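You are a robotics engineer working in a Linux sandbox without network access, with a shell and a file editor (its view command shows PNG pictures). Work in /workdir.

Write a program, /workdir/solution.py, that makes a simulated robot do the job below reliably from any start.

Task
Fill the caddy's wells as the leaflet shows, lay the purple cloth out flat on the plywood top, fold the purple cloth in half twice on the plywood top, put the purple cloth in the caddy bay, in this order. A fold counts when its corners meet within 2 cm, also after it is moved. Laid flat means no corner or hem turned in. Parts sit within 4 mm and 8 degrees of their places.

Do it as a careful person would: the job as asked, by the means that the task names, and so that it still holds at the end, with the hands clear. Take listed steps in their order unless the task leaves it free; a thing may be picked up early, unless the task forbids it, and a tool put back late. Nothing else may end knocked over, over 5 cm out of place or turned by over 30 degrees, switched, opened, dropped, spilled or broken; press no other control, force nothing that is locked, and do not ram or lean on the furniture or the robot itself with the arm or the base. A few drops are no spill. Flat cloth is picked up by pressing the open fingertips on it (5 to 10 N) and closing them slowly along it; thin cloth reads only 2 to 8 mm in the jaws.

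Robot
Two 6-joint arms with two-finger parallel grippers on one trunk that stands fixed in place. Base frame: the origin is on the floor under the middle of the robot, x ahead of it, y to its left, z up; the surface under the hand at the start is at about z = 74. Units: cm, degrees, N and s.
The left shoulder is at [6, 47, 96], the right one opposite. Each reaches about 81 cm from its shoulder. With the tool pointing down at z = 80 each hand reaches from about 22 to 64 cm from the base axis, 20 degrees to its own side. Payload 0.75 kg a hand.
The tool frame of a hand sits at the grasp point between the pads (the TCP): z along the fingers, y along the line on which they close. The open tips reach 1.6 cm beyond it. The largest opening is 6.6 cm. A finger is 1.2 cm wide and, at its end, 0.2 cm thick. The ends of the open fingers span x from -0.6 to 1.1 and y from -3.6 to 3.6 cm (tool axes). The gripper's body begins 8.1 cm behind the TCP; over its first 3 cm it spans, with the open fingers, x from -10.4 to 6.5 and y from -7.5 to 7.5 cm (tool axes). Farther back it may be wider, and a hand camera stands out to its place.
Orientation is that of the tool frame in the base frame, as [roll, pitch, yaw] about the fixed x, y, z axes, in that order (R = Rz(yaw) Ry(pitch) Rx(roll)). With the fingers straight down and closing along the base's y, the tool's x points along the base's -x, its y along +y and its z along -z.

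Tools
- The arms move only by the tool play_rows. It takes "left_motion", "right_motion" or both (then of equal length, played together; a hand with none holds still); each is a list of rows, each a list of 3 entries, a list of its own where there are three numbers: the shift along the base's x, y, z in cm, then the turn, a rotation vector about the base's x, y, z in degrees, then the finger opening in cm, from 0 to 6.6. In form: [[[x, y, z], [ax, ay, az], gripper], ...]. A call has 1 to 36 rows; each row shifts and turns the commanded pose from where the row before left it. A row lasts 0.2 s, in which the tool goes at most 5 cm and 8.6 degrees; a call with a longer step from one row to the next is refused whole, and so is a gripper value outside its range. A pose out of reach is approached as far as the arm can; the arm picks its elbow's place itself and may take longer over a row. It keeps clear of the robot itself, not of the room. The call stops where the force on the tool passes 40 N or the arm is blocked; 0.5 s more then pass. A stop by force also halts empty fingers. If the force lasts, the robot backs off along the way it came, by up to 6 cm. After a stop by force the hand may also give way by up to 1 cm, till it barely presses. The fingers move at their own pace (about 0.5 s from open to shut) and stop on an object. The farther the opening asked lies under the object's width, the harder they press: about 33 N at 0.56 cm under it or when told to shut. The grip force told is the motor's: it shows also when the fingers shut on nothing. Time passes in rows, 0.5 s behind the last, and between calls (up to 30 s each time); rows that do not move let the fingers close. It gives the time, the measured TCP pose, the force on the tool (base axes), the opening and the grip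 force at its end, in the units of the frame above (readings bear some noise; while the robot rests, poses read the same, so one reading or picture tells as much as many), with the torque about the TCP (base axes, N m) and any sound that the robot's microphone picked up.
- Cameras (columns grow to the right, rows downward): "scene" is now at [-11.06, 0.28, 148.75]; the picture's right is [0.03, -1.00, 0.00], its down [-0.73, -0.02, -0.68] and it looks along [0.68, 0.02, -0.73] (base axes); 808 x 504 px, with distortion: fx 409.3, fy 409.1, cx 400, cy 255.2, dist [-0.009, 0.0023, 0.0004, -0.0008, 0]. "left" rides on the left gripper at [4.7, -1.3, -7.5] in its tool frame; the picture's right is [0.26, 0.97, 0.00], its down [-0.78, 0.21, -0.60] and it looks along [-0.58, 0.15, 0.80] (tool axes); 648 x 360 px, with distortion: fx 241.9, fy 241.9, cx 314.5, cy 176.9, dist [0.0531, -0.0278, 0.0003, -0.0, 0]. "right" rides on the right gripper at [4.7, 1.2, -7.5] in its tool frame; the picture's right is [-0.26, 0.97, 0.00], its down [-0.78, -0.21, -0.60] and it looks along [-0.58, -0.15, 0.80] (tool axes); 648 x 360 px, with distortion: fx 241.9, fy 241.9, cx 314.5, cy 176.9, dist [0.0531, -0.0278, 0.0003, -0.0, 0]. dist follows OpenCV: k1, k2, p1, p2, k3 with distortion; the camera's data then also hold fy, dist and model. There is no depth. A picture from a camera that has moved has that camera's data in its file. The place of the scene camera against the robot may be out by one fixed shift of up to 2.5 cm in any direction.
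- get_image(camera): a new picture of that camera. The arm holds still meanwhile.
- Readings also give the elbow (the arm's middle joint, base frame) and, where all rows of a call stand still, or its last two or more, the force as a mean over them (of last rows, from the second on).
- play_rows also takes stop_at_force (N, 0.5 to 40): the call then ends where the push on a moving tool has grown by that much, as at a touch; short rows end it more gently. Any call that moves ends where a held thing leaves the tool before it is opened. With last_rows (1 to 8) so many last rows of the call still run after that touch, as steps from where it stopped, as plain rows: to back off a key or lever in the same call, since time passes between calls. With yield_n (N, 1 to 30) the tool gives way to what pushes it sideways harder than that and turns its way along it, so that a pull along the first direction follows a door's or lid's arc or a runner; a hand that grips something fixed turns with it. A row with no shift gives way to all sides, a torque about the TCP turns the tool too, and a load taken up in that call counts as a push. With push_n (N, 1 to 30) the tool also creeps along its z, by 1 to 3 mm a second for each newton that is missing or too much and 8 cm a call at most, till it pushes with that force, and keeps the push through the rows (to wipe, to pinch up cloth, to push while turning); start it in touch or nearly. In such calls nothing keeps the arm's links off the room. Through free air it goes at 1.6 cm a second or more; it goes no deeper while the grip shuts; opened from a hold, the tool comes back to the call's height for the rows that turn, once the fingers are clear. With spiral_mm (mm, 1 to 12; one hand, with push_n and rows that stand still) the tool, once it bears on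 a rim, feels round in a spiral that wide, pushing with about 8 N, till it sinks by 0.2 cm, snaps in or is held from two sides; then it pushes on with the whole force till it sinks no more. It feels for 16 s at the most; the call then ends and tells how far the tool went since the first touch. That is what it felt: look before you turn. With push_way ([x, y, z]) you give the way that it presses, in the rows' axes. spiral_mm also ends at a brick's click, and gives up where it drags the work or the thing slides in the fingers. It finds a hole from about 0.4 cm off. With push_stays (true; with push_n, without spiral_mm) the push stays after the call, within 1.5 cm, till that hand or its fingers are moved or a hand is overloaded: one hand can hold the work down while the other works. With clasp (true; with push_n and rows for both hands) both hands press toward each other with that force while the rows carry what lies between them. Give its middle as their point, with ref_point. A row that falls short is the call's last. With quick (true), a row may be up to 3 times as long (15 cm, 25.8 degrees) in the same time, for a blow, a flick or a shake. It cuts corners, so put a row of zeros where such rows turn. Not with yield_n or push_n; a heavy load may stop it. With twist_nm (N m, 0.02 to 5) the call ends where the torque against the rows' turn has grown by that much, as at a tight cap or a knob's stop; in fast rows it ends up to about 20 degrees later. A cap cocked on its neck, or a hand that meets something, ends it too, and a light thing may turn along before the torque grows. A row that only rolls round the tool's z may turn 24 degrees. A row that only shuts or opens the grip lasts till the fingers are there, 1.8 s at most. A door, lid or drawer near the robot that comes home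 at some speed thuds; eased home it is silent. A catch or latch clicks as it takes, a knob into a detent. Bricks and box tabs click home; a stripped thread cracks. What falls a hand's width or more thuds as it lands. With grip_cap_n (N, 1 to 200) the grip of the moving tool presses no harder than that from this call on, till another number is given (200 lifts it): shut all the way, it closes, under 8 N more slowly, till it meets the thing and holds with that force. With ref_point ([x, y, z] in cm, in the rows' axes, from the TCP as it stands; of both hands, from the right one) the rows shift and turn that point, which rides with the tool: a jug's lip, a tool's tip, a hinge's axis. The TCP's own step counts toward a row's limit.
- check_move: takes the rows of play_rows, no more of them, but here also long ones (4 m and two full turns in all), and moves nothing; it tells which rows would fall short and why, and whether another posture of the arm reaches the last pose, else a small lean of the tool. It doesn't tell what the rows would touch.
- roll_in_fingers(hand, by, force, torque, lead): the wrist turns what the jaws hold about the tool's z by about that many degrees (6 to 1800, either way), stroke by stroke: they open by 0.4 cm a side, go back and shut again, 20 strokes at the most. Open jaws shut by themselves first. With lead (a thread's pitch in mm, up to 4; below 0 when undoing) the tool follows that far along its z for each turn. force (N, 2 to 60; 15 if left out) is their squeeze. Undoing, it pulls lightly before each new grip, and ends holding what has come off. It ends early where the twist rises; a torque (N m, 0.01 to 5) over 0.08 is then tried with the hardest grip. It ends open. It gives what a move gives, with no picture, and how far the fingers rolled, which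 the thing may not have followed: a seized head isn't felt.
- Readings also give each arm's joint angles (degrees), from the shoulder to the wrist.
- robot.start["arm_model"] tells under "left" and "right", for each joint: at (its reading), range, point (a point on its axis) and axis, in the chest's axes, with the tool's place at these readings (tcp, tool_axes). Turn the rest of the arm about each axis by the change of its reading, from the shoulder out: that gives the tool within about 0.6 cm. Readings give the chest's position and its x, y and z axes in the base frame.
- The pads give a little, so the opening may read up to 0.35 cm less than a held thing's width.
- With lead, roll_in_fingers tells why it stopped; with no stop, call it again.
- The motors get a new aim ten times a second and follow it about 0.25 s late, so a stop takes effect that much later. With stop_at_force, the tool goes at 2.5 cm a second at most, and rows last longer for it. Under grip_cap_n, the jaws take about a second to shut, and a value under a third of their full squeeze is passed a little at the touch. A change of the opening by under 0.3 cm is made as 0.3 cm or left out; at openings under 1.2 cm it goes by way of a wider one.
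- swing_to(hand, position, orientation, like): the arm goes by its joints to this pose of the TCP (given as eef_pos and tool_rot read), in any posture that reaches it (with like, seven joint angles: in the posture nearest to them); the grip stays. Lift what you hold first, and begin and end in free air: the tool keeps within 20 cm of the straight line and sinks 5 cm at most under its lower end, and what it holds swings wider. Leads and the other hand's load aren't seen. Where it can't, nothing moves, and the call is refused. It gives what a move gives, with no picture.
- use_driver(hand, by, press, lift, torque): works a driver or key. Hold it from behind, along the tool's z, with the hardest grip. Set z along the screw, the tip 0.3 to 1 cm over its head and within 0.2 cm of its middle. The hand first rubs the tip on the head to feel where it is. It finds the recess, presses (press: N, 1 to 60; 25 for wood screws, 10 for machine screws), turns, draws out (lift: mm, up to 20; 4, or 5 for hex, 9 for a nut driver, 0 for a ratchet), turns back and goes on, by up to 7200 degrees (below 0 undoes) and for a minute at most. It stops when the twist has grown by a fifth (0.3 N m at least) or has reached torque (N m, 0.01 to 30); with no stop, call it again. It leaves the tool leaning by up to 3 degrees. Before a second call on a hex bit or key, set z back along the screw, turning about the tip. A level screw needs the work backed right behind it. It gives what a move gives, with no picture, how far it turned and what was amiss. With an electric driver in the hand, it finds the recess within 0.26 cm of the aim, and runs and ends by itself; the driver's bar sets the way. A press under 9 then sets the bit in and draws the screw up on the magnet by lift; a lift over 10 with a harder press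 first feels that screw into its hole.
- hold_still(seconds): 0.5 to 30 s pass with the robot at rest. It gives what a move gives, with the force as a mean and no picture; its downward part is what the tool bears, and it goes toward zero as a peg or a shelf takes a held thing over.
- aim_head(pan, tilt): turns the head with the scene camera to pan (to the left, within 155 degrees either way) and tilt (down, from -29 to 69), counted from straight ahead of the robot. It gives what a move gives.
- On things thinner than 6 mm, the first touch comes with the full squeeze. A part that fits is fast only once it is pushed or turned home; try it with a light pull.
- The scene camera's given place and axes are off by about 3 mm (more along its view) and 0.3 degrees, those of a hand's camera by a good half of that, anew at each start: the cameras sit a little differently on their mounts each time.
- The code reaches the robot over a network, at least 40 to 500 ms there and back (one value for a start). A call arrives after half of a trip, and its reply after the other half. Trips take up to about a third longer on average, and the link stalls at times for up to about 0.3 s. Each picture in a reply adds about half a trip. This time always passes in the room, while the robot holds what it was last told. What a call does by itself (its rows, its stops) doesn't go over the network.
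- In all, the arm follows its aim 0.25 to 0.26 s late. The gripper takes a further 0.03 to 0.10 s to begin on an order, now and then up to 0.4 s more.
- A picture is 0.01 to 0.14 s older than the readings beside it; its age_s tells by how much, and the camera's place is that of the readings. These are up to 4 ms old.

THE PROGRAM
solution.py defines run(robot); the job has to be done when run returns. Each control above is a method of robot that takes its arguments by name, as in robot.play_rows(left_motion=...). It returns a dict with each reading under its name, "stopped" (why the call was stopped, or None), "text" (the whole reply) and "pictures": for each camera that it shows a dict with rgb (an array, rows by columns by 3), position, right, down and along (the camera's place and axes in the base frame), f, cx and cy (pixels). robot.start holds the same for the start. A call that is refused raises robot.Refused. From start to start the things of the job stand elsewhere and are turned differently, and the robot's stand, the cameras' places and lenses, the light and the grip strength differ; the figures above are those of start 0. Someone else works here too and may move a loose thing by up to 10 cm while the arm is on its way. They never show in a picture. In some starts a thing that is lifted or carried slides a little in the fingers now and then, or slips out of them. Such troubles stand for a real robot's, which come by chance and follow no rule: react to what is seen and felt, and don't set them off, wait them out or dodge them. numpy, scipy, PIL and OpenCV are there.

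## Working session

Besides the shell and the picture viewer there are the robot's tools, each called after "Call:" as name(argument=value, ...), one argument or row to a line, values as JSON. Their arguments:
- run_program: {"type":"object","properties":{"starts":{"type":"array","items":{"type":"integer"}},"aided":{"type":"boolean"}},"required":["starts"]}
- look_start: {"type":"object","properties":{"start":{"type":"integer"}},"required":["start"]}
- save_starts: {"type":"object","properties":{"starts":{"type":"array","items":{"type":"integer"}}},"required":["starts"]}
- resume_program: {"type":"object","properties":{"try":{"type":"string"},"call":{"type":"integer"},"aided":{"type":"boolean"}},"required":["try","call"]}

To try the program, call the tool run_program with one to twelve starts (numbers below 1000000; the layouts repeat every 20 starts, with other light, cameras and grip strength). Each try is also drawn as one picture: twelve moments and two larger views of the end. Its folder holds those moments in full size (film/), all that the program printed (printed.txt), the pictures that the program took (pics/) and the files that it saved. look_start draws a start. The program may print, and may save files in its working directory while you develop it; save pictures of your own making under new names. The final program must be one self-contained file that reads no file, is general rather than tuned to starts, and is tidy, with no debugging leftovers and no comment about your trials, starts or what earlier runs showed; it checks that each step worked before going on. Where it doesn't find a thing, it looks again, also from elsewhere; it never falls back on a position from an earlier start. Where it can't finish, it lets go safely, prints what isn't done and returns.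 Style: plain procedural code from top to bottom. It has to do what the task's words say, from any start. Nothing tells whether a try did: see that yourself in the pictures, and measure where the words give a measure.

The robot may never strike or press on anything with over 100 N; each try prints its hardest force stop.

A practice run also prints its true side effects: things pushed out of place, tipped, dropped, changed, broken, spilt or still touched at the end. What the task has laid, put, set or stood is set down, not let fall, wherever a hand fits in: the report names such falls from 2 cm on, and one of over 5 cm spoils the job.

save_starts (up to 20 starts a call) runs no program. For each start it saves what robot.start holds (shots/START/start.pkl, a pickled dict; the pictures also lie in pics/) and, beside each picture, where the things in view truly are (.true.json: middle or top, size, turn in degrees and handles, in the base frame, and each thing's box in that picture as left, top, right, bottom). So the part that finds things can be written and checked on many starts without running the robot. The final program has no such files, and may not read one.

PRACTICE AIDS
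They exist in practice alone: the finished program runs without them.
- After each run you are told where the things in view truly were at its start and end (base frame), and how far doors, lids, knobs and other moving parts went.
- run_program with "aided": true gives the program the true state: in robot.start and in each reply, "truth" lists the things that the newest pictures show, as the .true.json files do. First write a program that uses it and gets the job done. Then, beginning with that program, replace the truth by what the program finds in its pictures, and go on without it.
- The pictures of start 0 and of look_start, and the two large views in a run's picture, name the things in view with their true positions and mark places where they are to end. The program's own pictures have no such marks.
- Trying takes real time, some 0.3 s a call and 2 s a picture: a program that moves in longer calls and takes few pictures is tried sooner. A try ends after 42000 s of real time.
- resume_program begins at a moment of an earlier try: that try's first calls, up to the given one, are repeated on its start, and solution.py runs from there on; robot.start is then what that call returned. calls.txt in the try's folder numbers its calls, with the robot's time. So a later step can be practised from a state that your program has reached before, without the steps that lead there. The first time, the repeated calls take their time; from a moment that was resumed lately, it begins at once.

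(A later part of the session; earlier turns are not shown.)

```bash
cd /workdir; cat src/motion.py
```

```text
# ------------------------------------------------------------------ moving

HANDS = ("left", "right")
PARK = {"left": np.array([28.0, 58.0, 106.0]), "right": np.array([28.0, -62.0, 106.0])}
FULL_OPEN, LONGEST_REACH = 6.6, 59.6
TIP = np.array([0.65, 0.0, 1.55])


def take_readings(job, reply):
    for hand in HANDS:
        pos, rot = reading(reply, hand)
        job[hand].update(read=(pos, rot), q=inverse(hand, pos, rot), opening=reply[hand + "_opening"],
                         force=np.array(reply[hand + "_contact_force"], float))
    job["time"] = reply["t"]


def new_job(robot):
    job = {"robot": robot, "table": 74.0, "light": {}, "loose": {}, "seated": set(), "leaflet": None}
    for hand in HANDS:
        pos, rot = reading(robot.start, hand)
        cam = camera_of(robot.start["pictures"][hand])
        job[hand] = {"grip": FULL_OPEN, "errors": np.zeros(len(ERROR_SPREAD)), "sightings": [],
                     "mount": (rot.T @ (cam["pos"] - pos), cam["axes"] @ rot)}
    take_readings(job, robot.start)
    for hand in HANDS:
        forget_command(job, hand)
    return job


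def tool_pose(job, hand):
    return true_pose(hand, job[hand]["errors"], job[hand]["q"])


def aimed_pose(job, hand):
    return true_pose(hand, job[hand]["errors"], inverse(hand, *job[hand]["aim"]))


def joints_at(job, hand, pos, rot):
    return joints_for(hand, job[hand]["errors"], np.asarray(pos, float), rot)


def joint_lead(q, slack):
    """How far beyond q the joints must be told to go, against their load and their friction; slack is the way each last turned."""
    dip, roll, bend = np.radians([q[1] + q[2] - 90, q[3], q[4]])
    on_elbow = 1.2 * np.cos(dip) + 0.23 * (np.cos(dip) * np.cos(bend) - np.sin(dip) * np.sin(bend) * np.cos(roll))
    on_shoulder = 0.68 * math.sin(math.radians(q[1] + ELBOW_OFFSET)) + on_elbow / 3
    return slack * [0.12, 0.12 + 0.72 * abs(on_shoulder), 0.32, 0.1, 0.15, 0.15] - [0, 1.3 * on_shoulder, 0.39 * on_elbow, 0, 0, 0]


def forget_command(job, hand):
    """Take the arm to be told to stay where it is, as it is after a stop."""
    arm, slack = job[hand], np.array([0.0, 1, 1, 0, 0, 0])
    arm.update(aim=arm["read"], slack=slack, lead=joint_lead(arm["q"], slack))


def led_rows(arm, hand, rows, moving):
    """The rows to send so that the arm follows the given ones, each with the arm's state after it.

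    A move gets one more row in front, which takes up the joints' friction."""
    aims = [arm["aim"]]
    for shift, turn, _ in rows:
        aims.append((aims[-1][0] + shift, rot_vec(turn) @ aims[-1][1]))
    joints = np.array([inverse(hand, *aim) for aim in aims])
    steps = [(k + 1, joints[k + 1] - joints[k], row[2]) for k, row in enumerate(rows)]
    slack, lead = arm["slack"], arm["lead"]
    command = forward(hand, joints[0] + lead)
    sent = []
    for k, turning, grip in [(0, *steps[0][1:])] * moving + steps:
        slack = np.clip(slack + turning / 0.05, -1, 1)
        lacking = (joint_lead(joints[k], slack) - lead) * moving
        for share in (1.0, 0.6, 0.3, 0.0):
            pos, rot = forward(hand, joints[k] + lead + share * lacking)
            shift, turn = pos - command[0], vec_rot(rot @ command[1].T)
            excess = max(np.linalg.norm(shift) / 4.97, np.linalg.norm(turn) / 8.55, 1.0)
            if excess == 1.0:
                break
        lead, command = lead + share * lacking, (pos, rot)
        sent.append(([(shift / excess).round(4).tolist(), (turn / excess).round(4).tolist(), float(grip)],
                     {"aim": aims[k], "slack": slack, "lead": lead, "grip": grip}))
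    return sent


def play_together(job, motions, **options):
    """Play rows on one or both hands and keep track of where they are aimed. Gives why it stopped early, or None."""
    moving = any(np.any(shift) or np.any(turn) for rows in motions.values() for shift, turn, _ in rows)
    sent = {hand: led_rows(job[hand], hand, rows, moving) for hand, rows in motions.items()}
    for first in range(0, len(next(iter(sent.values()))), 36):
        chunks = {hand: steps[first:first + 36] for hand, steps in sent.items()}
        reply = job["robot"].play_rows(**options, **{hand + "_motion": [row for row, _ in steps] for hand, steps in chunks.items()})
        take_readings(job, reply)
        job["text"] = reply["text"]  # DEV
        stopped = reply["stopped"] or ("out of reach" if "out of reach" in reply["text"] else None)
        for hand, steps in chunks.items():
            arm = job[hand]
            arm.update(steps[-1][1])
            if "push_n" in options:
                arm["aim"] = (at_height(arm["aim"][0], arm["read"][0][2]), arm["aim"][1])
            if stopped or np.linalg.norm(arm["aim"][0] - arm["read"][0]) > 6.0:
                if not stopped: note("ASTRAY", hand, arm["aim"][0], arm["read"][0])  # DEV
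                forget_command(job, hand)
        if stopped:
            note("STOPPED", list(motions), stopped[:90], [(tool_pose(job, h)[0].round(1), job[h]["force"]) for h in motions])
            return stopped
    return None


def play(job, hand, rows, **options):
    return play_together(job, {hand: rows}, **options)


def still_rows(grip, count):
    return [(np.zeros(3), np.zeros(3), grip)] * count


def leg_poses(hand, start_q, goal_q, count):
    """Poses along a straight line of the TCP, the tool turning as the joints would, kept within the arm's reach."""
    start, goal = forward(hand, start_q)[0], forward(hand, goal_q)[0]
    poses = []
    for share in np.arange(1, count + 1) / count:
        rot = forward(hand, start_q + (goal_q - start_q) * share)[1]
        pos = start + (goal - start) * share
        wrist = pos - rot[:, 2] * HAND_LENGTH - SHOULDER[hand]
        poses.append((pos - unit(wrist) * max(0.0, np.linalg.norm(wrist) - LONGEST_REACH), rot))
    return poses


def leg_rows(hand, aim, goal_q, count, grip):
    poses = [aim] + leg_poses(hand, inverse(hand, *aim), goal_q, count)
    return [(b[0] - a[0], vec_rot(b[1] @ a[1].T), grip) for a, b in zip(poses, poses[1:])], poses[-1]


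def move_together(job, paths, grips=None, step=4.0, turn=7.5, rest=0, **options):
    """Take one or both tools through lists of true poses, leg by leg, with at most step cm and turn degrees a row."""
    grips = {hand: job[hand]["grip"] for hand in paths} | (grips or {})
    aims = {hand: job[hand]["aim"] for hand in paths}
    motions = {hand: [] for hand in paths}
    for goals in zip(*paths.values()):
        joints = {hand: joints_at(job, hand, *goal) for hand, goal in zip(paths, goals)}
        count = 1
        while True:
            legs = {hand: leg_rows(hand, aims[hand], joints[hand], count, grips[hand]) for hand in paths}
            excess = max(max(np.linalg.norm(shift) / step, np.linalg.norm(swing) / turn)
                         for rows, _ in legs.values() for shift, swing, _ in rows)
            if excess <= 1.0 or count > 200:
                break
            count = max(count + 1, int(count * excess))
        for hand, (rows, aim) in legs.items():
            motions[hand] += rows
            aims[hand] = aim
    return play_together(job, {hand: rows + still_rows(grips[hand], rest) for hand, rows in motions.items()}, **options)


def move(job, hand, poses, grip=None, **options):
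    return move_together(job, {hand: poses}, None if grip is None else {hand: grip}, **options)


def set_grip(job, hand, grip, rows=2, **options):
    return play(job, hand, still_rows(grip, rows), **options)


def resync(job, hands, gain=1.0):
    """Count further moves from where the resting hands have got to, which takes out their lag."""
    for hand in hands:
        (pos, rot), (read_pos, read_rot) = job[hand]["aim"], job[hand]["read"]
        job[hand]["aim"] = (pos + gain * (read_pos - pos), rot_vec(gain * vec_rot(read_rot @ rot.T)) @ rot)


def arrive(job, poses, tolerance, tries=3, **options):
    """Bring the hands to these poses, correcting until they are within tolerance of them in the level."""
    for _ in range(tries):
        stopped = move_together(job, {hand: [pose] for hand, pose in poses.items()}, rest=2, **options)
        miss = max(np.linalg.norm((tool_pose(job, hand)[0] - pose[0])[:2]) for hand, pose in poses.items())
        note("arrive", [(tool_pose(job, hand)[0] - pose[0]).round(2).tolist() for hand, pose in poses.items()])
        resync(job, poses, 0.8)
        if miss < tolerance or stopped:
            break
    return miss


def raised(pose, height):
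    return pose[0] + height * UP, pose[1]


def backed(pose, distance):
    return pose[0] - distance * pose[1][:, 2], pose[1]


def run_up(job, hand, pose, onward):
    """A pose short of this one, from which every joint arrives turning the way that it will go on."""
    q = joints_at(job, hand, *pose)
    way = joints_at(job, hand, *onward) - q
    return true_pose(hand, job[hand]["errors"], q - np.where(way > -0.05, 1, -1) * np.maximum(np.abs(way), 0.4))


def withdraw(job, hand, poses, step=2.5):
    """Take the hand out into free air, and make sure that it has got there."""
    move(job, hand, poses, step=step, rest=2)
    short = np.linalg.norm(aimed_pose(job, hand)[0] - tool_pose(job, hand)[0])
    note("withdrawn", tool_pose(job, hand)[0] - aimed_pose(job, hand)[0])
    resync(job, [hand])
    if short > 0.6:
        move(job, hand, poses[-1:], rest=1)


def joint_path(job, hand, start, goal):
    """Poses from start to goal along which every joint turns evenly."""
    first, last = joints_at(job, hand, *start), joints_at(job, hand, *goal)
    probes = [forward(hand, first + (last - first) * share) for share in np.linspace(0, 1, 9)]
    count = max(max(np.linalg.norm(b[0] - a[0]) / 4.2, np.linalg.norm(vec_rot(b[1] @ a[1].T)) / 7.6)
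                for a, b in zip(probes, probes[1:])) * 8
    shares = np.linspace(0, 1, int(count) + 2)[1:]
    return [true_pose(hand, job[hand]["errors"], first + (last - first) * share) for share in shares]


def path_clearance(job, poses, points, without=None):
    placed = np.array([pos + points @ rot.T for pos, rot in poses])
    return np.minimum(clearance(job, placed, without), ground_clearance(job, placed)).min(1)


def path_margin(job, poses, points, without):
    """By how much a path keeps its distance from things: 2 cm, or less near its ends if they lie nearer."""
    poses = poses[:1] + [pose for a, b in zip(poses, poses[1:]) for pose in (((a[0] + b[0]) / 2, a[1]), b)]
    room = path_clearance(job, poses, points, without)
    places = np.array([pos for pos, _ in poses])
    wanted = [room[end] + 0.15 * np.linalg.norm(places - places[end], axis=1) for end in (0, -1)]
    return np.min(room + 0.15 - np.minimum(np.minimum(*wanted), 2.0))


def cross_to(job, hand, goal, grip=None, load=None, rest=0):
    """Take the hand to goal through free air, round or over what is in the way; load is a held part and its pose."""
    points = hand_points(job[hand]["opening"] if load else FULL_OPEN)
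    if load:
        points = np.vstack([points] + [load[1] + piece_corners(piece) @ load[2].T for piece in PARTS[load[0]]])
    start = aimed_pose(job, hand)
    halfway = true_pose(hand, job[hand]["errors"], (joints_at(job, hand, *start) + joints_at(job, hand, *goal)) / 2)
    best = (-np.inf,)
    for back, up, ends in ((0, 0, 0), (0, 2, 0), (0, 3, 2), (5, 3, 0), (4, 8, 4), (10, 4, 0), (10, 10, 7), (16, 8, 3)):
        middle = (np.maximum(halfway[0] + [-back, 0, up], [24, -np.inf, 0]), halfway[1])
        stops = [start] + [raised(start, ends)] * (ends > 0) + [middle] * (up > 0) + [raised(goal, ends)] * (ends > 0) + [goal]
        poses = [pose for a, b in zip(stops, stops[1:]) for pose in joint_path(job, hand, a, b)]
        margin = path_margin(job, [start] + poses, points, load and load[0]) - 0.01 * (back + up + ends)
        best = max(best, (margin, poses), key=lambda choice: choice[0])
        if margin > -0.05:
            break
    if up: note("cross", hand, back, up, best[0])  # DEV
    return move(job, hand, best[1], grip, step=4.8, turn=8.3, rest=rest)


def park(job, hand):
    pose = aimed_pose(job, hand)
    if pose[0][2] < job["table"] + 12:
        move(job, hand, [backed(pose, 3), raised(backed(pose, 6), job["table"] + 8 - pose[0][2])])
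    cross_to(job, hand, (PARK[hand], tool_rot(0)))


def hand_look(job, hand):
    """A new picture from the hand's camera, placed by what is known of the arm's errors."""
    arm = job[hand]
    cam = camera_of(job["robot"].get_image(camera=hand)["pictures"][hand])
    rot = cam["axes"].T @ arm["mount"][1]
    pos = cam["pos"] - rot @ arm["mount"][0]
    arm.update(read=(pos, rot), q=inverse(hand, pos, rot))
    cam.update(hidden=finger_mask(cam, pos, rot, arm["opening"]), q=arm["q"], hand=hand, light=job["light"].get(hand))
    return placed_camera(job, cam)


def placed_camera(job, cam):
    arm = job[cam["hand"]]
    pos, axes = true_camera(cam["hand"], arm["errors"], cam["q"], arm["mount"])
    return dict(cam, pos=pos, axes=axes)


def scene_look(job):
    cam = camera_of(job["robot"].get_image(camera="scene")["pictures"]["scene"])
    return dict(moved(cam, job["scene_error"]), light=job["light"].get("scene"))


def viewing_pose(job, hand, target, distance, rot):
    """The tool pose at which the hand's camera sees target clear of the fingers."""
    eye = job[hand]["mount"][0]
    return np.asarray(target, float) - rot @ (unit([-0.3, -0.08 * eye[1], 0.95]) * distance + eye), rot
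```

```bash
cd /workdir; cat src/items.py src/caddy.py src/grasp.py
```

```text
# --------------------------------------------------------------- the parts

# Each part is a stack of pieces: (diameter or two side lengths, foot, top, radius of the edges).
PARTS = {"tin": [((5.6,), 0.0, 3.75, 0.17), ((5.62,), 3.75, 4.8, 0.05)],
         "blue": [((4.48,), 0.0, 9.2, 0.2), ((4.18,), 9.2, 11.2, 0.14)],
         "green": [((3.8, 3.8), 0.0, 7.25, 0.4), ((2.1,), 7.25, 9.2, 0.08)],
         "red": [((2.6, 5.0), 0.0, 7.82, 0.38), ((2.1,), 7.82, 9.8, 0.1)],
         "teal": [((3.39,), 0.0, 8.0, 0.22), ((2.1,), 8.0, 10.0, 0.12)],
         "orange": [((2.48,), 0.0, 4.8, 0.2), ((2.1,), 4.8, 6.8, 0.08)],
         "white": [((4.2, 2.2), 0.0, 5.8, 0.33)]}


def piece_distance(piece, local):
    """Signed distance from points, in the part's own axes, to one piece of it."""
    size, foot, top, _ = piece
    rise = np.abs(local[..., 2] - (foot + top) / 2) - (top - foot) / 2
    if len(size) == 1:
        gaps = np.stack([np.hypot(local[..., 0], local[..., 1]) - size[0] / 2, rise], -1)
    else:
        gaps = np.stack([np.abs(local[..., 0]) - size[0] / 2, np.abs(local[..., 1]) - size[1] / 2, rise], -1)
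    return np.linalg.norm(np.maximum(gaps, 0), axis=-1) + np.minimum(gaps.max(-1), 0)


def piece_corners(piece):
    size, foot, top, _ = piece
    if len(size) == 1:
        ring = [direction(turn) * size[0] / 2 for turn in range(0, 360, 20)]
    else:
        ring = [(a * size[0] / 2, b * size[1] / 2) for a in (-1, 1) for b in (-1, 1)]
    return np.array([at_height(point, z) for point in ring for z in (foot, top)])


def piece_outline(piece, eye, step):
    """The outline of one piece, and its top rim if that is sharp, as seen from eye, with outward normals."""
    size, foot, top, radius = piece
    core = np.array(size) - 2 * radius
    low, high = foot + radius, top - radius
    found = []
    for z, way in ((low, -1), (high, 1)):
        rim = rim_edges((0, 0), core, z, step)
        side_seen = np.sum((eye - rim[:, :3]) * rim[:, 6:9], 1) > 0
        rim[:, 8] = way
        found.append(rim[side_seen != (way * (eye[2] - z) > 0)])
    if radius < 0.06 and eye[2] > high:
        found.append(rim[side_seen] * [1, 1, 1, 1, 1, 1, 1, 1, -1])
    if len(size) == 1:
        spread = math.degrees(math.acos(min(1.0, core[0] / 2 / max(math.hypot(eye[0], eye[1]), 1e-6))))
        posts = [direction(heading(eye) + side * spread) * core[0] / 2 for side in (-1, 1) if spread > 0]
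    else:
        posts = [np.array([a, b]) * core / 2 for a in (-1, 1) for b in (-1, 1)
                 if (a * eye[0] > core[0] / 2) != (b * eye[1] > core[1] / 2)]
    found += [line_edges(at_height(post, low), at_height(post, high), at_height(unit(post), 0), step) for post in posts]
    edges = np.vstack(found)
    normal = np.cross(edges[:, 3:6], eye - edges[:, :3])
    normal *= (np.sign(np.sum(normal * edges[:, 6:9], 1)) / np.linalg.norm(normal, axis=1))[:, None]
    return np.hstack([edges[:, :3] + radius * normal, edges[:, 3:6], normal])


def part_outline(name, pos, rot, eye, step=0.25):
    """The visible outlines of a part's pieces, in the base frame."""
    eye = rot.T @ (eye - pos)
    pieces = PARTS[name]
    found = []
    for piece in pieces:
        edges = piece_outline(piece, eye, step)
        way = eye - edges[:, :3]
        way /= np.linalg.norm(way, axis=1, keepdims=True)
        sight = edges[:, None, :3] + way[:, None] * np.arange(0.1, 9, 0.3)[:, None]
        for other in pieces:
            if other is not piece:
                keep = piece_distance(other, sight).min(1) > -0.02
                edges, sight = edges[keep], sight[keep]
        found.append(edges)
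    edges = np.vstack(found).reshape(-1, 3, 3) @ rot.T
    edges[:, 0] += pos
    return edges.reshape(-1, 9)


def blot_part(mask, cam, name, pos, rot, grow=0):
    for piece in PARTS[name]:
        blot(mask, cam, pos + piece_corners(piece) @ rot.T, grow)


def fit_part(cam, name, pos, rot, spread, reaches=(6, 4, 2.5, 2), pivot=0.0, start=None, above=-np.inf):
    """Lay a part's outline on the picture by a shift and a turn about its axis' point at height pivot.

    Outline points below the height above are left out. Gives its pose, the number of outline points that agree and their share."""
    colours = cv2.GaussianBlur(cam["rgb"].astype(np.float32), (0, 0), 0.6)
    prior = np.diag(1 / np.asarray(spread, float) ** 2)

    def placed(c):
        turned = rot_vec(c[3:]) @ rot
        return pos + c[:3] + (rot - turned)[:, 2] * pivot, turned

    change = np.zeros(6) if start is None else np.array(start, float)
    for reach in reaches:
        now_pos, now_rot = placed(change)
        edges = part_outline(name, now_pos, now_rot, cam["pos"])
        pixels, normals = edge_pixels(cam, edges)
        use = visible(cam, pixels) & (edges[:, 2] > above) & ((edges[:, :3] - cam["pos"]) @ cam["axes"][2] > 1.5)
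        if use.sum() < 12:
            return pos, rot, 0, 0.0
        steps, values = profiles(colours, pixels[use], normals[use], reach)
        offset, height = best_peak(steps, np.linalg.norm(values[:, 4:] - values[:, :-4], axis=2))
        contrast = height / (np.linalg.norm(values, axis=2).mean(1) + 20)
        weights = np.clip((contrast - 0.04) / 0.15, 0, 1) * 0.5
        local = (edges[use, :3] - now_pos) @ now_rot

        def pixels_of(c):
            trial_pos, trial_rot = placed(c)
            return project(cam, trial_pos + local @ trial_rot.T)

        change, _, miss = solve_edges(pixels_of, change, pixels[use] + normals[use] * offset[:, None],
                                      normals[use], weights, prior, np.zeros(6), 0.5 * reach)
    agree = (np.abs(miss) < 1.0) & (contrast > 0.08)
    fit_part.last = (edges[use], pixels[use] + normals[use] * offset[:, None], normals[use], weights, miss)  # DEV
    return *placed(change), int(agree.sum()), float(agree.mean())


# ------------------------------------------------- the caddy and its wells

CADDY_HALF, CADDY_HEIGHT, BAY_END, BAY_FLOOR, WALL = (16.6, 10.4), 3.0, 3.4, 0.4, 0.6
WELLS = {"tin": ((12.81, 6.42), (5.78,)), "blue": ((13.21, -0.81), (4.67,)), "green": ((13.2, -7.23), (3.97, 4.0)),
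         "red": ((6.61, 6.81), (2.8, 5.22)), "teal": ((6.81, 0.79), (3.58,)), "orange": ((6.81, -3.83), (2.68,)),
         "white": ((6.81, -8.14), (4.39, 2.41))}


def line_edges(a, b, normal, step):
    count = max(2, int(np.linalg.norm(np.subtract(b, a)) / step))
    share = (np.arange(count)[:, None] + 0.5) / count
    points = np.array(a, float) + share * np.subtract(b, a)
    return np.hstack([points, np.tile(unit(np.subtract(b, a)), (count, 1)), np.tile(normal, (count, 1))])


def rim_edges(middle, size, z, step):
    """Points round a circle or a rectangle: place, tangent and outward normal in each row."""
    if len(size) == 1:
        turn = np.linspace(0, 2 * np.pi, max(12, int(np.pi * size[0] / step)), endpoint=False)
        out = np.stack([np.cos(turn), np.sin(turn), 0 * turn], 1)
        return np.hstack([at_height(middle, z) + out * size[0] / 2, np.cross(UP, out), out])
    sides = []
    for out in np.array([[1.0, 0, 0], [0, 1, 0], [-1, 0, 0], [0, -1, 0]]):
        along = np.cross(UP, out)
        half = np.array([size[0], size[1], 0]) / 2
        mid = at_height(middle, z) + out * half
        sides.append(line_edges(mid - along * (half - 0.15), mid + along * (half - 0.15), out, step))
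    return np.vstack(sides)


def caddy_edges(caddy, eye, spacing=1.0):
    """The caddy's edges as seen from eye, with normals that point to the brighter side."""
    turn = rot_z(caddy["yaw"])
    local_eye = turn.T @ (eye - caddy["pos"])
    step = spacing * min(max(0.02 * local_eye[2] - 0.05, 0.2), 0.45)
    parts = [rim_edges(middle, size, CADDY_HEIGHT, step) for middle, size in WELLS.values()]
    top = rim_edges((0, 0), 2 * np.array(CADDY_HALF), CADDY_HEIGHT, 1.6 * step)
    facing = np.sum((local_eye - top[:, :3]) * top[:, 6:9], 1) > 0
    foot = top[facing] - [0, 0, CADDY_HEIGHT, 0, 0, 0, 0, 0, 0]
    brow = top[facing & (top[:, 0] > BAY_END)] * [1, 1, 1, 1, 1, 1, -1, -1, -1]
    inner = CADDY_HALF[1] - WALL - 0.3
    parts += [top[~facing], foot, brow,
              line_edges((BAY_END, -inner, CADDY_HEIGHT), (BAY_END, inner, CADDY_HEIGHT), (1, 0, 0), step)]
    edges = np.vstack(parts).reshape(-1, 3, 3) @ turn.T
    edges[:, 0] += caddy["pos"]
    firmness = np.ones(len(edges))
    start = sum(len(part) for part in parts[:-3])
    firmness[start:start + len(foot)] = 0.15
    return edges.reshape(-1, 9), firmness


def edge_field(cam, blur):
    """Brightness gradients, flattened so that weak and strong edges count alike."""
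    level = cv2.GaussianBlur(np.log(grey_of(cam) + 8), (0, 0), blur)
    field = np.dstack([cv2.Sobel(level, cv2.CV_32F, 1, 0), cv2.Sobel(level, cv2.CV_32F, 0, 1)]) * (blur / 8)
    field /= np.linalg.norm(field, axis=2, keepdims=True) + 0.05
    if "hidden" in cam:
        field[cam["hidden"] > 0] = 0
    field[[0, -1]] = 0
    field[:, [0, -1]] = 0
    return field


def coarse_turn(cam, caddy, span):
    """The camera turned, by up to span degrees, to where the caddy's edges match best."""
    edges, _ = caddy_edges(caddy, cam["pos"], 2)
    _, normals = edge_pixels(cam, edges)
    field = edge_field(cam, 2.2)
    local = (edges[:, :3] - cam["pos"]) @ cam["axes"].T
    near = local[:, 2] > 0.45 * np.linalg.norm(local, axis=1)
    grid = np.arange(-span, span + 0.01, 0.75)
    turns = np.array([(a, b, c) for a in grid for b in grid for c in (-2.5, 0, 2.5)])
    turned = np.einsum("kij,nj->kni", Rotation.from_rotvec(turns, degrees=True).as_matrix(), local[near])
    pixels = project(dict(cam, pos=np.zeros(3), axes=np.eye(3)), turned)
    score = np.sum(sample(field, pixels) * normals[near], (1, 2)) * (1 - 0.1 * np.sum(turns ** 2, 1) / span ** 2)
    return dict(cam, axes=rot_vec(turns[np.argmax(score)]) @ cam["axes"])


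def shifted_caddy(caddy, change):
    return {"pos": caddy["pos"] + [change[0], change[1], 0], "yaw": caddy["yaw"] + change[2]}


def caddy_point(caddy, x, y, z=0.0):
    return caddy["pos"] + rot_z(caddy["yaw"]) @ np.array([x, y, z], float)


def fit_caddy(cam, caddy, spread, reaches=(7, 5, 3, 2, 2), start=None):
    """Lay the caddy's model on the picture by moving the camera (6 values) and the caddy (3), within spread.

    Gives the camera, the caddy, the camera's information matrix, how many edge points agree, and their share."""
    grey = grey_of(cam)
    prior = np.diag(1 / np.asarray(spread, float) ** 2)
    change = np.zeros(9)
    if start is not None:
        change[:6] = np.r_[start["pos"] - cam["pos"], vec_rot(start["axes"].T @ cam["axes"])]
    for reach in reaches:
        now, placed = moved(cam, change[:6]), shifted_caddy(caddy, change[6:])
        edges, firmness = caddy_edges(placed, now["pos"])
        pixels, normals = edge_pixels(now, edges)
        use = visible(cam, pixels) & ((edges[:, :3] - now["pos"]) @ now["axes"][2] > 3)
        if use.sum() < 20:
            return cam, caddy, np.zeros((6, 6)), 0, 0.0
        steps, values = profiles(grey, pixels[use], normals[use], reach)
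        offset, height = best_peak(steps, values[:, 4:] - values[:, :-4])
        contrast = height / (values.min(1) + 10)
        weights = firmness[use] * np.clip((contrast - 0.04) / 0.15, 0, 1)
        local = (edges[use, :3] - placed["pos"]) @ rot_z(placed["yaw"])

        def pixels_of(c):
            trial = shifted_caddy(caddy, c[6:])
            return project(moved(cam, c[:6]), trial["pos"] + local @ rot_z(trial["yaw"]).T)

        change, gained, miss = solve_edges(pixels_of, change, pixels[use] + normals[use] * offset[:, None],
                                           normals[use], weights, prior, np.zeros(9), 0.45 * reach)
    agree = (np.abs(miss) < 0.8) & (contrast > 0.06)
    return (moved(cam, change[:6]), shifted_caddy(caddy, change[6:]), gained[:6, :6],
            int(agree.sum()), float(agree.mean()))


def top_view(cam, image, x_range, y_range, z, cell):
    """The image resampled on a level plane: rows run along x, columns along y."""
    xs, ys = np.arange(*x_range, cell), np.arange(*y_range, cell)
    grid = np.stack(np.meshgrid(xs, ys, [z], indexing="ij"), -1)[:, :, 0]
    pixels = project(cam, grid).astype(np.float32)
    return cv2.remap(image, pixels, None, cv2.INTER_LINEAR, borderMode=cv2.BORDER_REPLICATE), grid, pixels


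def nudged_caddy(cam, caddy, span, blur):
    """The caddy shifted, by up to span cm, and turned a little, to where its edges match best."""
    field = edge_field(cam, blur)
    steps = np.linspace(-span, span, 17)
    shifts = lattice(steps, steps, [0])
    best = (-np.inf,)
    for turn in np.linspace(-2.5, 2.5, 7) * span:
        edges, _ = caddy_edges(shifted_caddy(caddy, (0, 0, turn)), cam["pos"], 2)
        edges = edges[(edges[:, :3] - cam["pos"]) @ cam["axes"][2] > 3]
        _, normals = edge_pixels(cam, edges)
        score = np.sum(sample(field, project(cam, edges[:, :3] + shifts[:, None])) * normals, (1, 2))
        best = max(best, (score.max(), *shifts[np.argmax(score), :2], turn))
    return shifted_caddy(caddy, best[1:])


def search_caddy(cam, table_z):
    """Rough place of the caddy: a dark slab with bright sides, then its edges."""
    cell = 0.5
    grey, grid, _ = top_view(cam, grey_of(cam), (5, 100), (-70, 60), table_z + CADDY_HEIGHT, cell)
    dark = np.clip(2.4 - 3 * grey / np.median(grey[grid[..., 0] > 25]), -1, 1).astype(np.float32)
    u, v = np.meshgrid(np.arange(-20, 20.1, cell), np.arange(-20, 20.1, cell), indexing="ij")
    best = (-np.inf,)
    for yaw in range(-40, 41, 5):
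        x, y = np.tensordot(rot_z(-yaw)[:2, :2], np.stack([u, v]), 1)
        beyond = np.maximum(np.abs(x) - CADDY_HALF[0], np.abs(y) - CADDY_HALF[1])
        slab = (x > -6) * ((beyond < 0) * 0.5 - ((beyond > 0.5) & (beyond < 3)))
        score = cv2.matchTemplate(dark, slab.astype(np.float32), cv2.TM_CCORR)
        i, j = np.unravel_index(np.argmax(score), score.shape)
        best = max(best, (score[i, j], yaw, i + len(u) // 2, j + len(u) // 2))
    return nudged_caddy(cam, {"pos": at_height(grid[best[2], best[3]], table_z), "yaw": float(best[1])}, 2.4, 1.3)


# --------------------------------------------------------- planning a grasp

PAD = np.array([0.45, 0.0, 0.5])
AZIMUTHS, TILTS = range(0, 360, 15), (-16, -8, 0, 8, 16, 24, 32, 39, 46, 53, 60)
CARRY_HEIGHT, PICK_SLACK, PLACE_SLACK, REGRASP_COST = 13.4, 0.9, 0.6, 4.0


def grasp_heights(name):
    """Heights over the part's foot at which the pads may hold it: low, high on the body, on the cap."""
    body, length = PARTS[name][0][2], PARTS[name][-1][2]
    low = max(CADDY_HEIGHT - BAY_FLOOR + 1.45, length - 4.8)
    return [low] + [body - 1.0] * (body - 1.0 > low + 0.5) + [length - 0.55] * (length - 0.55 > body or length < 5)


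def grasp_width(name, height, azimuth):
    """The part's width between the pads; None where they would not meet its faces squarely."""
    size = next(piece[0] for piece in PARTS[name] if height < piece[2])
    return size[0] if len(size) == 1 else None if azimuth % 90 else size[azimuth % 180 == 0]


def grasp_pose(pose, grasp):
    """The tool's pose for a grasp (height, tilt, azimuth) of a part that has this pose."""
    rot = pose[1] @ tool_rot(grasp[2], grasp[1])
    return pose[0] + pose[1][:, 2] * grasp[0] - rot @ PAD, rot


def hover_distance(job, pose, lowest):
    """How far the tool has to draw back along its axis for a thing at the height lowest to clear the parts."""
    return min(20.0, (job["table"] + CARRY_HEIGHT - lowest) / max(-pose[1][2, 2], 0.3))


def grasp_costs(job, name, pose, slack, any_turn=False):
    """What each grasp of the part costs at this pose, by height, tilt and azimuth; inf where it can't be done."""
    heights = grasp_heights(name)
    costs = np.full((len(heights), len(TILTS), len(AZIMUTHS)), np.inf)
    for index in np.ndindex(costs.shape):
        grasp = (heights[index[0]], TILTS[index[1]], AZIMUTHS[index[2]])
        width = grasp_width(name, grasp[0], 90 if any_turn else grasp[2])
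        tool = grasp_pose(pose, grasp)
        if width is None or tool[1][2, 2] > -0.45:
            continue
        q = joints_at(job, "right", *tool)
        margin = joint_margin(q)
        if margin < -2.5:
            continue
        hover = hover_distance(job, tool, tool[0][2] - 1.6)
        points = hand_points(min(width + 2 * slack, FULL_OPEN)) @ tool[1].T
        path = np.array([backed(tool, share * hover)[0] for share in (0, 0.15, 0.33, 0.6, 1)] + [tool[0] + h * UP for h in (3, 7, 12)])
        ground = ground_clearance(job, tool[0] + points)
        own = ground if any_turn else part_distance(name, *pose, path[:3, None] + points).min(0)
        fingers, body = np.split(np.minimum(ground, own), [-len(BODY_POINTS)])
        if min(fingers.min(), body.min() - 0.3) < 0.05:
            continue
        around = clearance(job, path[:, None] + points, name).min()
        above = min(joint_margin(joints_at(job, "right", *high)) for high in (backed(tool, hover), raised(tool, CARRY_HEIGHT)))
        posture = 0.02 * abs(grasp[1]) + 0.006 * abs(q[5]) + 0.5 * max(0, 4 - margin) + 0.25 * max(0, -above)
        costs[index] = (posture + 10 * max(0, 0.3 - fingers.min()) + 3 * max(0, 1.3 - body.min())
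                        + 8 * max(0, 1.2 - around) ** 2 + 100 * max(0, 0.15 - around))
    return costs


def seating_costs(job, name):
    """The grasp costs at the part's well, with a liking for low grasps and for those that square the part."""
    costs = grasp_costs(job, name, well_pose(job, name), PLACE_SLACK)
    for row, height in zip(costs, grasp_heights(name)):
        row += 0.4 * height + 5.0 * (part_symmetry(name) > 0 and height > PARTS[name][0][2])
    return costs


def cheapest(name, costs):
    index = np.unravel_index(np.argmin(costs), costs.shape)
    return float(costs[index]), (grasp_heights(name)[index[0]], TILTS[index[1]], AZIMUTHS[index[2]])


def cheapest_transfer(name, here, there):
    """The best grasp that suits both places, and by how much the part ends up turned about its axis."""
    return min((*cheapest(name, here + np.roll(there, -turn // 15, 2)), turn) for turn in range(0, 360, part_symmetry(name) or 15))


def plan_transfer(job, name):
    """How to take a part and where to: into its well, or to the bay for a better grasp. None if there is no way."""
    pick, seat = grasp_costs(job, name, job["loose"][name], PICK_SLACK), seating_costs(job, name)
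    cost, grasp, turn = cheapest_transfer(name, pick, seat)
    plan = {"cost": cost, "grasp": grasp, "turn": turn, "spot": None}
    for spot in ((-5.5, 0.0), (-3.0, 3.5), (-8.0, -3.5)):
        pose = (caddy_point(job["caddy"], *spot, BAY_FLOOR), np.eye(3))
        if plan["cost"] <= pick.min() + seat.min() + REGRASP_COST + 1.0:
            break
        if clearance(job, pose[0][None] + UP, name)[0] < 3.9:
            continue
        stop = grasp_costs(job, name, pose, PICK_SLACK, any_turn=True)
        for turn in AZIMUTHS:
            there = np.roll(stop, -turn // 15, 2)
            cost, grasp = cheapest(name, pick + there)
            cost += REGRASP_COST + cheapest_transfer(name, there, seat)[0]
            if cost < plan["cost"]:
                plan = {"cost": cost, "grasp": grasp, "turn": turn, "spot": pose[0]}
    note("plan", name, plan, "least", pick.min(), seat.min())
    return plan if plan["cost"] < 80 else None
```

```bash
cd /workdir; cat src/dev.py t29.py capt.py; ps aux | grep python | head
```

```text
# DEV-ONLY
import pickle as _pickle, time as _time
_REC = []
_T0 = _time.time()
_LOG = [None]


def note(*a):
    if _LOG[0] is None:
        _LOG[0] = open('log.txt', 'a')
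    t = _REC[-1]['t'] if _REC else 0
    print('[%d %.0f %.0f]' % (len([r for r in _REC if r['name'] != 'start']), t, _time.time() - _T0),
          *[np.round(x, 2).tolist() if isinstance(x, (np.ndarray, float, np.floating)) else x for x in a], file=_LOG[0], flush=True)


class _Spy:
    def __init__(self, robot):
        self._r = robot
        self.start = robot.start
        self.Refused = robot.Refused
        self.truth = {}
        self._f = open('rec.pkl', 'wb')
        self._keep('start', {}, robot.start)

    def _keep(self, name, k, r):
        d = {a: b for a, b in r.items() if a != 'pictures'}
        d['pictures'] = {c: {a: b for a, b in p.items() if a != 'rgb'} for c, p in (r.get('pictures') or {}).items()}
        rec = dict(name=name, args=k, reply=d, t=r.get('t', _REC[-1]['t'] if _REC else 0), real=_time.time() - _T0)
        for t in r.get('truth') or []:
            self.truth[t['name']] = t
        _REC.append(rec)
        _pickle.dump(rec, self._f)
        self._f.flush()

    def __getattr__(self, name):
        fn = getattr(self._r, name)

        def call(**k):
            r = fn(**k)
            self._keep(name, k, r)
            return r
        return call


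_NAMES = {'tin': 'wax tin', 'blue': 'pocket lube can', 'green': 'tyre sealant bottle', 'red': 'chrome polish bottle', 'teal': 'visor spray bottle', 'orange': 'touch-up paint bottle', 'white': 'spare bulb case'}


def _shift(job):
    if 'shift' not in job:
        T = job['robot'].truth
        if 'care kit caddy' not in T: return np.zeros(3)
        job['shift'] = job['caddy']['pos'] - at_height(T['care kit caddy']['centre'], 74)
    return job['shift']


def part_error(job, name, pos, rot):
    t = job['robot'].truth.get(_NAMES[name])
    if not t: return None
    return (pos + rot[:, 2] * PARTS[name][-1][2] / 2 - _shift(job) - t['centre']).round(2).tolist(), t['tilt'], round(wrap(heading(rot[:, 0]) - t['yaw'] - 90, part_symmetry(name) or 1e-3))


def well_error(job, name):
    T = job['robot'].truth
    if _NAMES[name] not in T or 'care kit caddy' not in T: return None
    t, c = T[_NAMES[name]], T['care kit caddy']
    local = rot_z(-c['yaw'] - 90) @ (np.array(t['centre']) - c['centre']) - [*WELLS[name][0], PARTS[name][-1][2] / 2 - 1.1]
    return local.round(2).tolist(), t['tilt'], round(wrap(t['yaw'] - c['yaw'], part_symmetry(name) or 1e-3)), 'caddy', c['centre'][:2], c['yaw']
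# offline: load and well estimates at the entry against the truth
from dev0 import *
import glob
NAMES={'tin': 'wax tin', 'blue': 'pocket lube can', 'green': 'tyre sealant bottle', 'red': 'chrome polish bottle', 'teal': 'visor spray bottle', 'orange': 'touch-up paint bottle', 'white': 'spare bulb case'}
def part_error(*a): return None
def well_error(*a): return None
def cam_of(c):
    cam=dict(c['cam'],rgb=cv2.imread(c['file'])[:,:,::-1].copy());j=c['job']
    pos,rot=tool_pose(j,'right');cam['hidden']=finger_mask(cam,pos,rot,j['right']['opening']);return cam
def true_rel(c,name):
    t,k=c['truth'][NAMES[name]],c['truth']['care kit caddy']
    return np.array(t['centre'])-k['centre']-rot_z(k['yaw']+90)@[*WELLS[name][0],PARTS[name][-1][2]/2-1.1],t['tilt'],k['yaw']
def episodes():
    E=[]
    for f in sorted(glob.glob('tmp/capt_023*.pkl')):
        C=pickle.load(open(f,'rb'));cur=None;seen=set()
        for i,c in enumerate(C):
            if c['fn']=='measure_load':
                if c['args'][1]>0.2: cur=[c];cur_first=c['args'][0][0] not in seen;E.append((cur,cur_first))
                elif cur is not None: cur.append(c)
            if c['fn']=='is_seated': seen.add(c['args'][0])
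    return [(e,first) for e,first in E if len(e)>1 and true_rel(e[1],e[0]['args'][0][0])[0][2]>2.7 and np.hypot(*true_rel(e[1],e[0]['args'][0][0])[0][:2])<1.2]
if __name__=='__main__':
  E=episodes();print(len(E),sum(f for e,f in E))
  for e,first in E:
    if not first: continue
    l0=e[0]['args'][0];name=l0[0];j=e[1]['job'];pos,rot=tool_pose(j,'right')
    tilt=math.degrees(math.atan2(-l0[2][0,2],-l0[2][2,2]))
    s='%s %4d %-6s tilt %3.0f h %.1f |'%(e[0]['run'][9:],e[0]['k'],name,tilt,(PAD-l0[1])@l0[2][:,2])
    for c in e[:3]:
        r=c['result'];s+=' dx %5.2f dy %5.2f dz %5.2f ry %5.1f (true t%d) |'%(*(r[1]-l0[1]),vec_rot(r[2]@l0[2].T)[1],c['truth'][NAMES[name]]['tilt'])
    print(s)
# capt.py RUN... : replay a run offline and pickle the inputs of measure_load / sight_caddy / is_seated / refine_part
import sys,os,pickle,copy,numpy as np
from runlib import *
class Stop(BaseException): pass
def replay(d,hooks,upto=10**9):
    R=recs('/workdir/runs/'+d,False);G={}
    exec(compile(open('/workdir/runs/%s/solution.py'%d).read(),'s.py','exec'),G)
    def give(r):
        for p in r['reply']['pictures'].values():
            if 'file' in p: getrgb(p)
        return r['reply']
    class Rb:
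        class Refused(Exception): pass
        k=0
        def __getattr__(s,name):
            def call(**a):
                s.k+=1
                if s.k>min(upto,len(R)-1) or R[s.k]['name']!=name: print(d,'stop at',s.k);raise Stop()
                for p in R[s.k-1]['reply']['pictures'].values(): p.pop('rgb',None) if s.k>1 else 0
                return give(R[s.k])
            return call
    rb=Rb();rb.start=give(R[0]);here=os.getcwd();os.makedirs('/tmp/rp'+d,exist_ok=True);os.chdir('/tmp/rp'+d)
    if os.path.exists('log.txt'): os.remove('log.txt')
    out=[]
    for n in hooks:
        def wrap(f,n=n):
            def g(job,cam,*a):
                j=copy.deepcopy({k:v for k,v in job.items() if k!='robot'});c={k:v for k,v in cam.items() if k not in('rgb','hidden')}
                r=f(job,cam,*a)
                pic=next(iter(R[rb.k]['reply']['pictures'].values()),{})
                out.append(dict(fn=n,run=d,k=rb.k,job=j,cam=c,file=pic.get('file'),args=a,truth=dict(job['robot'].truth),result=r if n!='sight_caddy' else None))
                return r
            return g
        G[n]=wrap(G[n])
    try: G['run'](rb)
    except Stop: pass
    finally: os.chdir(here)
    return out
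if __name__=='__main__':
    for d in sys.argv[1:]:
        pickle.dump(replay(d,('measure_load','sight_caddy','is_seated')),open('tmp/capt_%s.pkl'%d,'wb'))
agent     9924  0.0  0.1   5260  4204 ?        S    18:09   0:00 sh -c for s in 7 9 5 28 2 0; do python3 capt.py 023_start$s; done
agent     9926  0.0  0.1   5260  4144 ?        S    18:09   0:00 sh -c for s in 4 11 39 37 21 18; do python3 capt.py 023_start$s; done
agent    10111  0.0  0.0   4320  2680 ?        S    18:20   0:00 grep python
```

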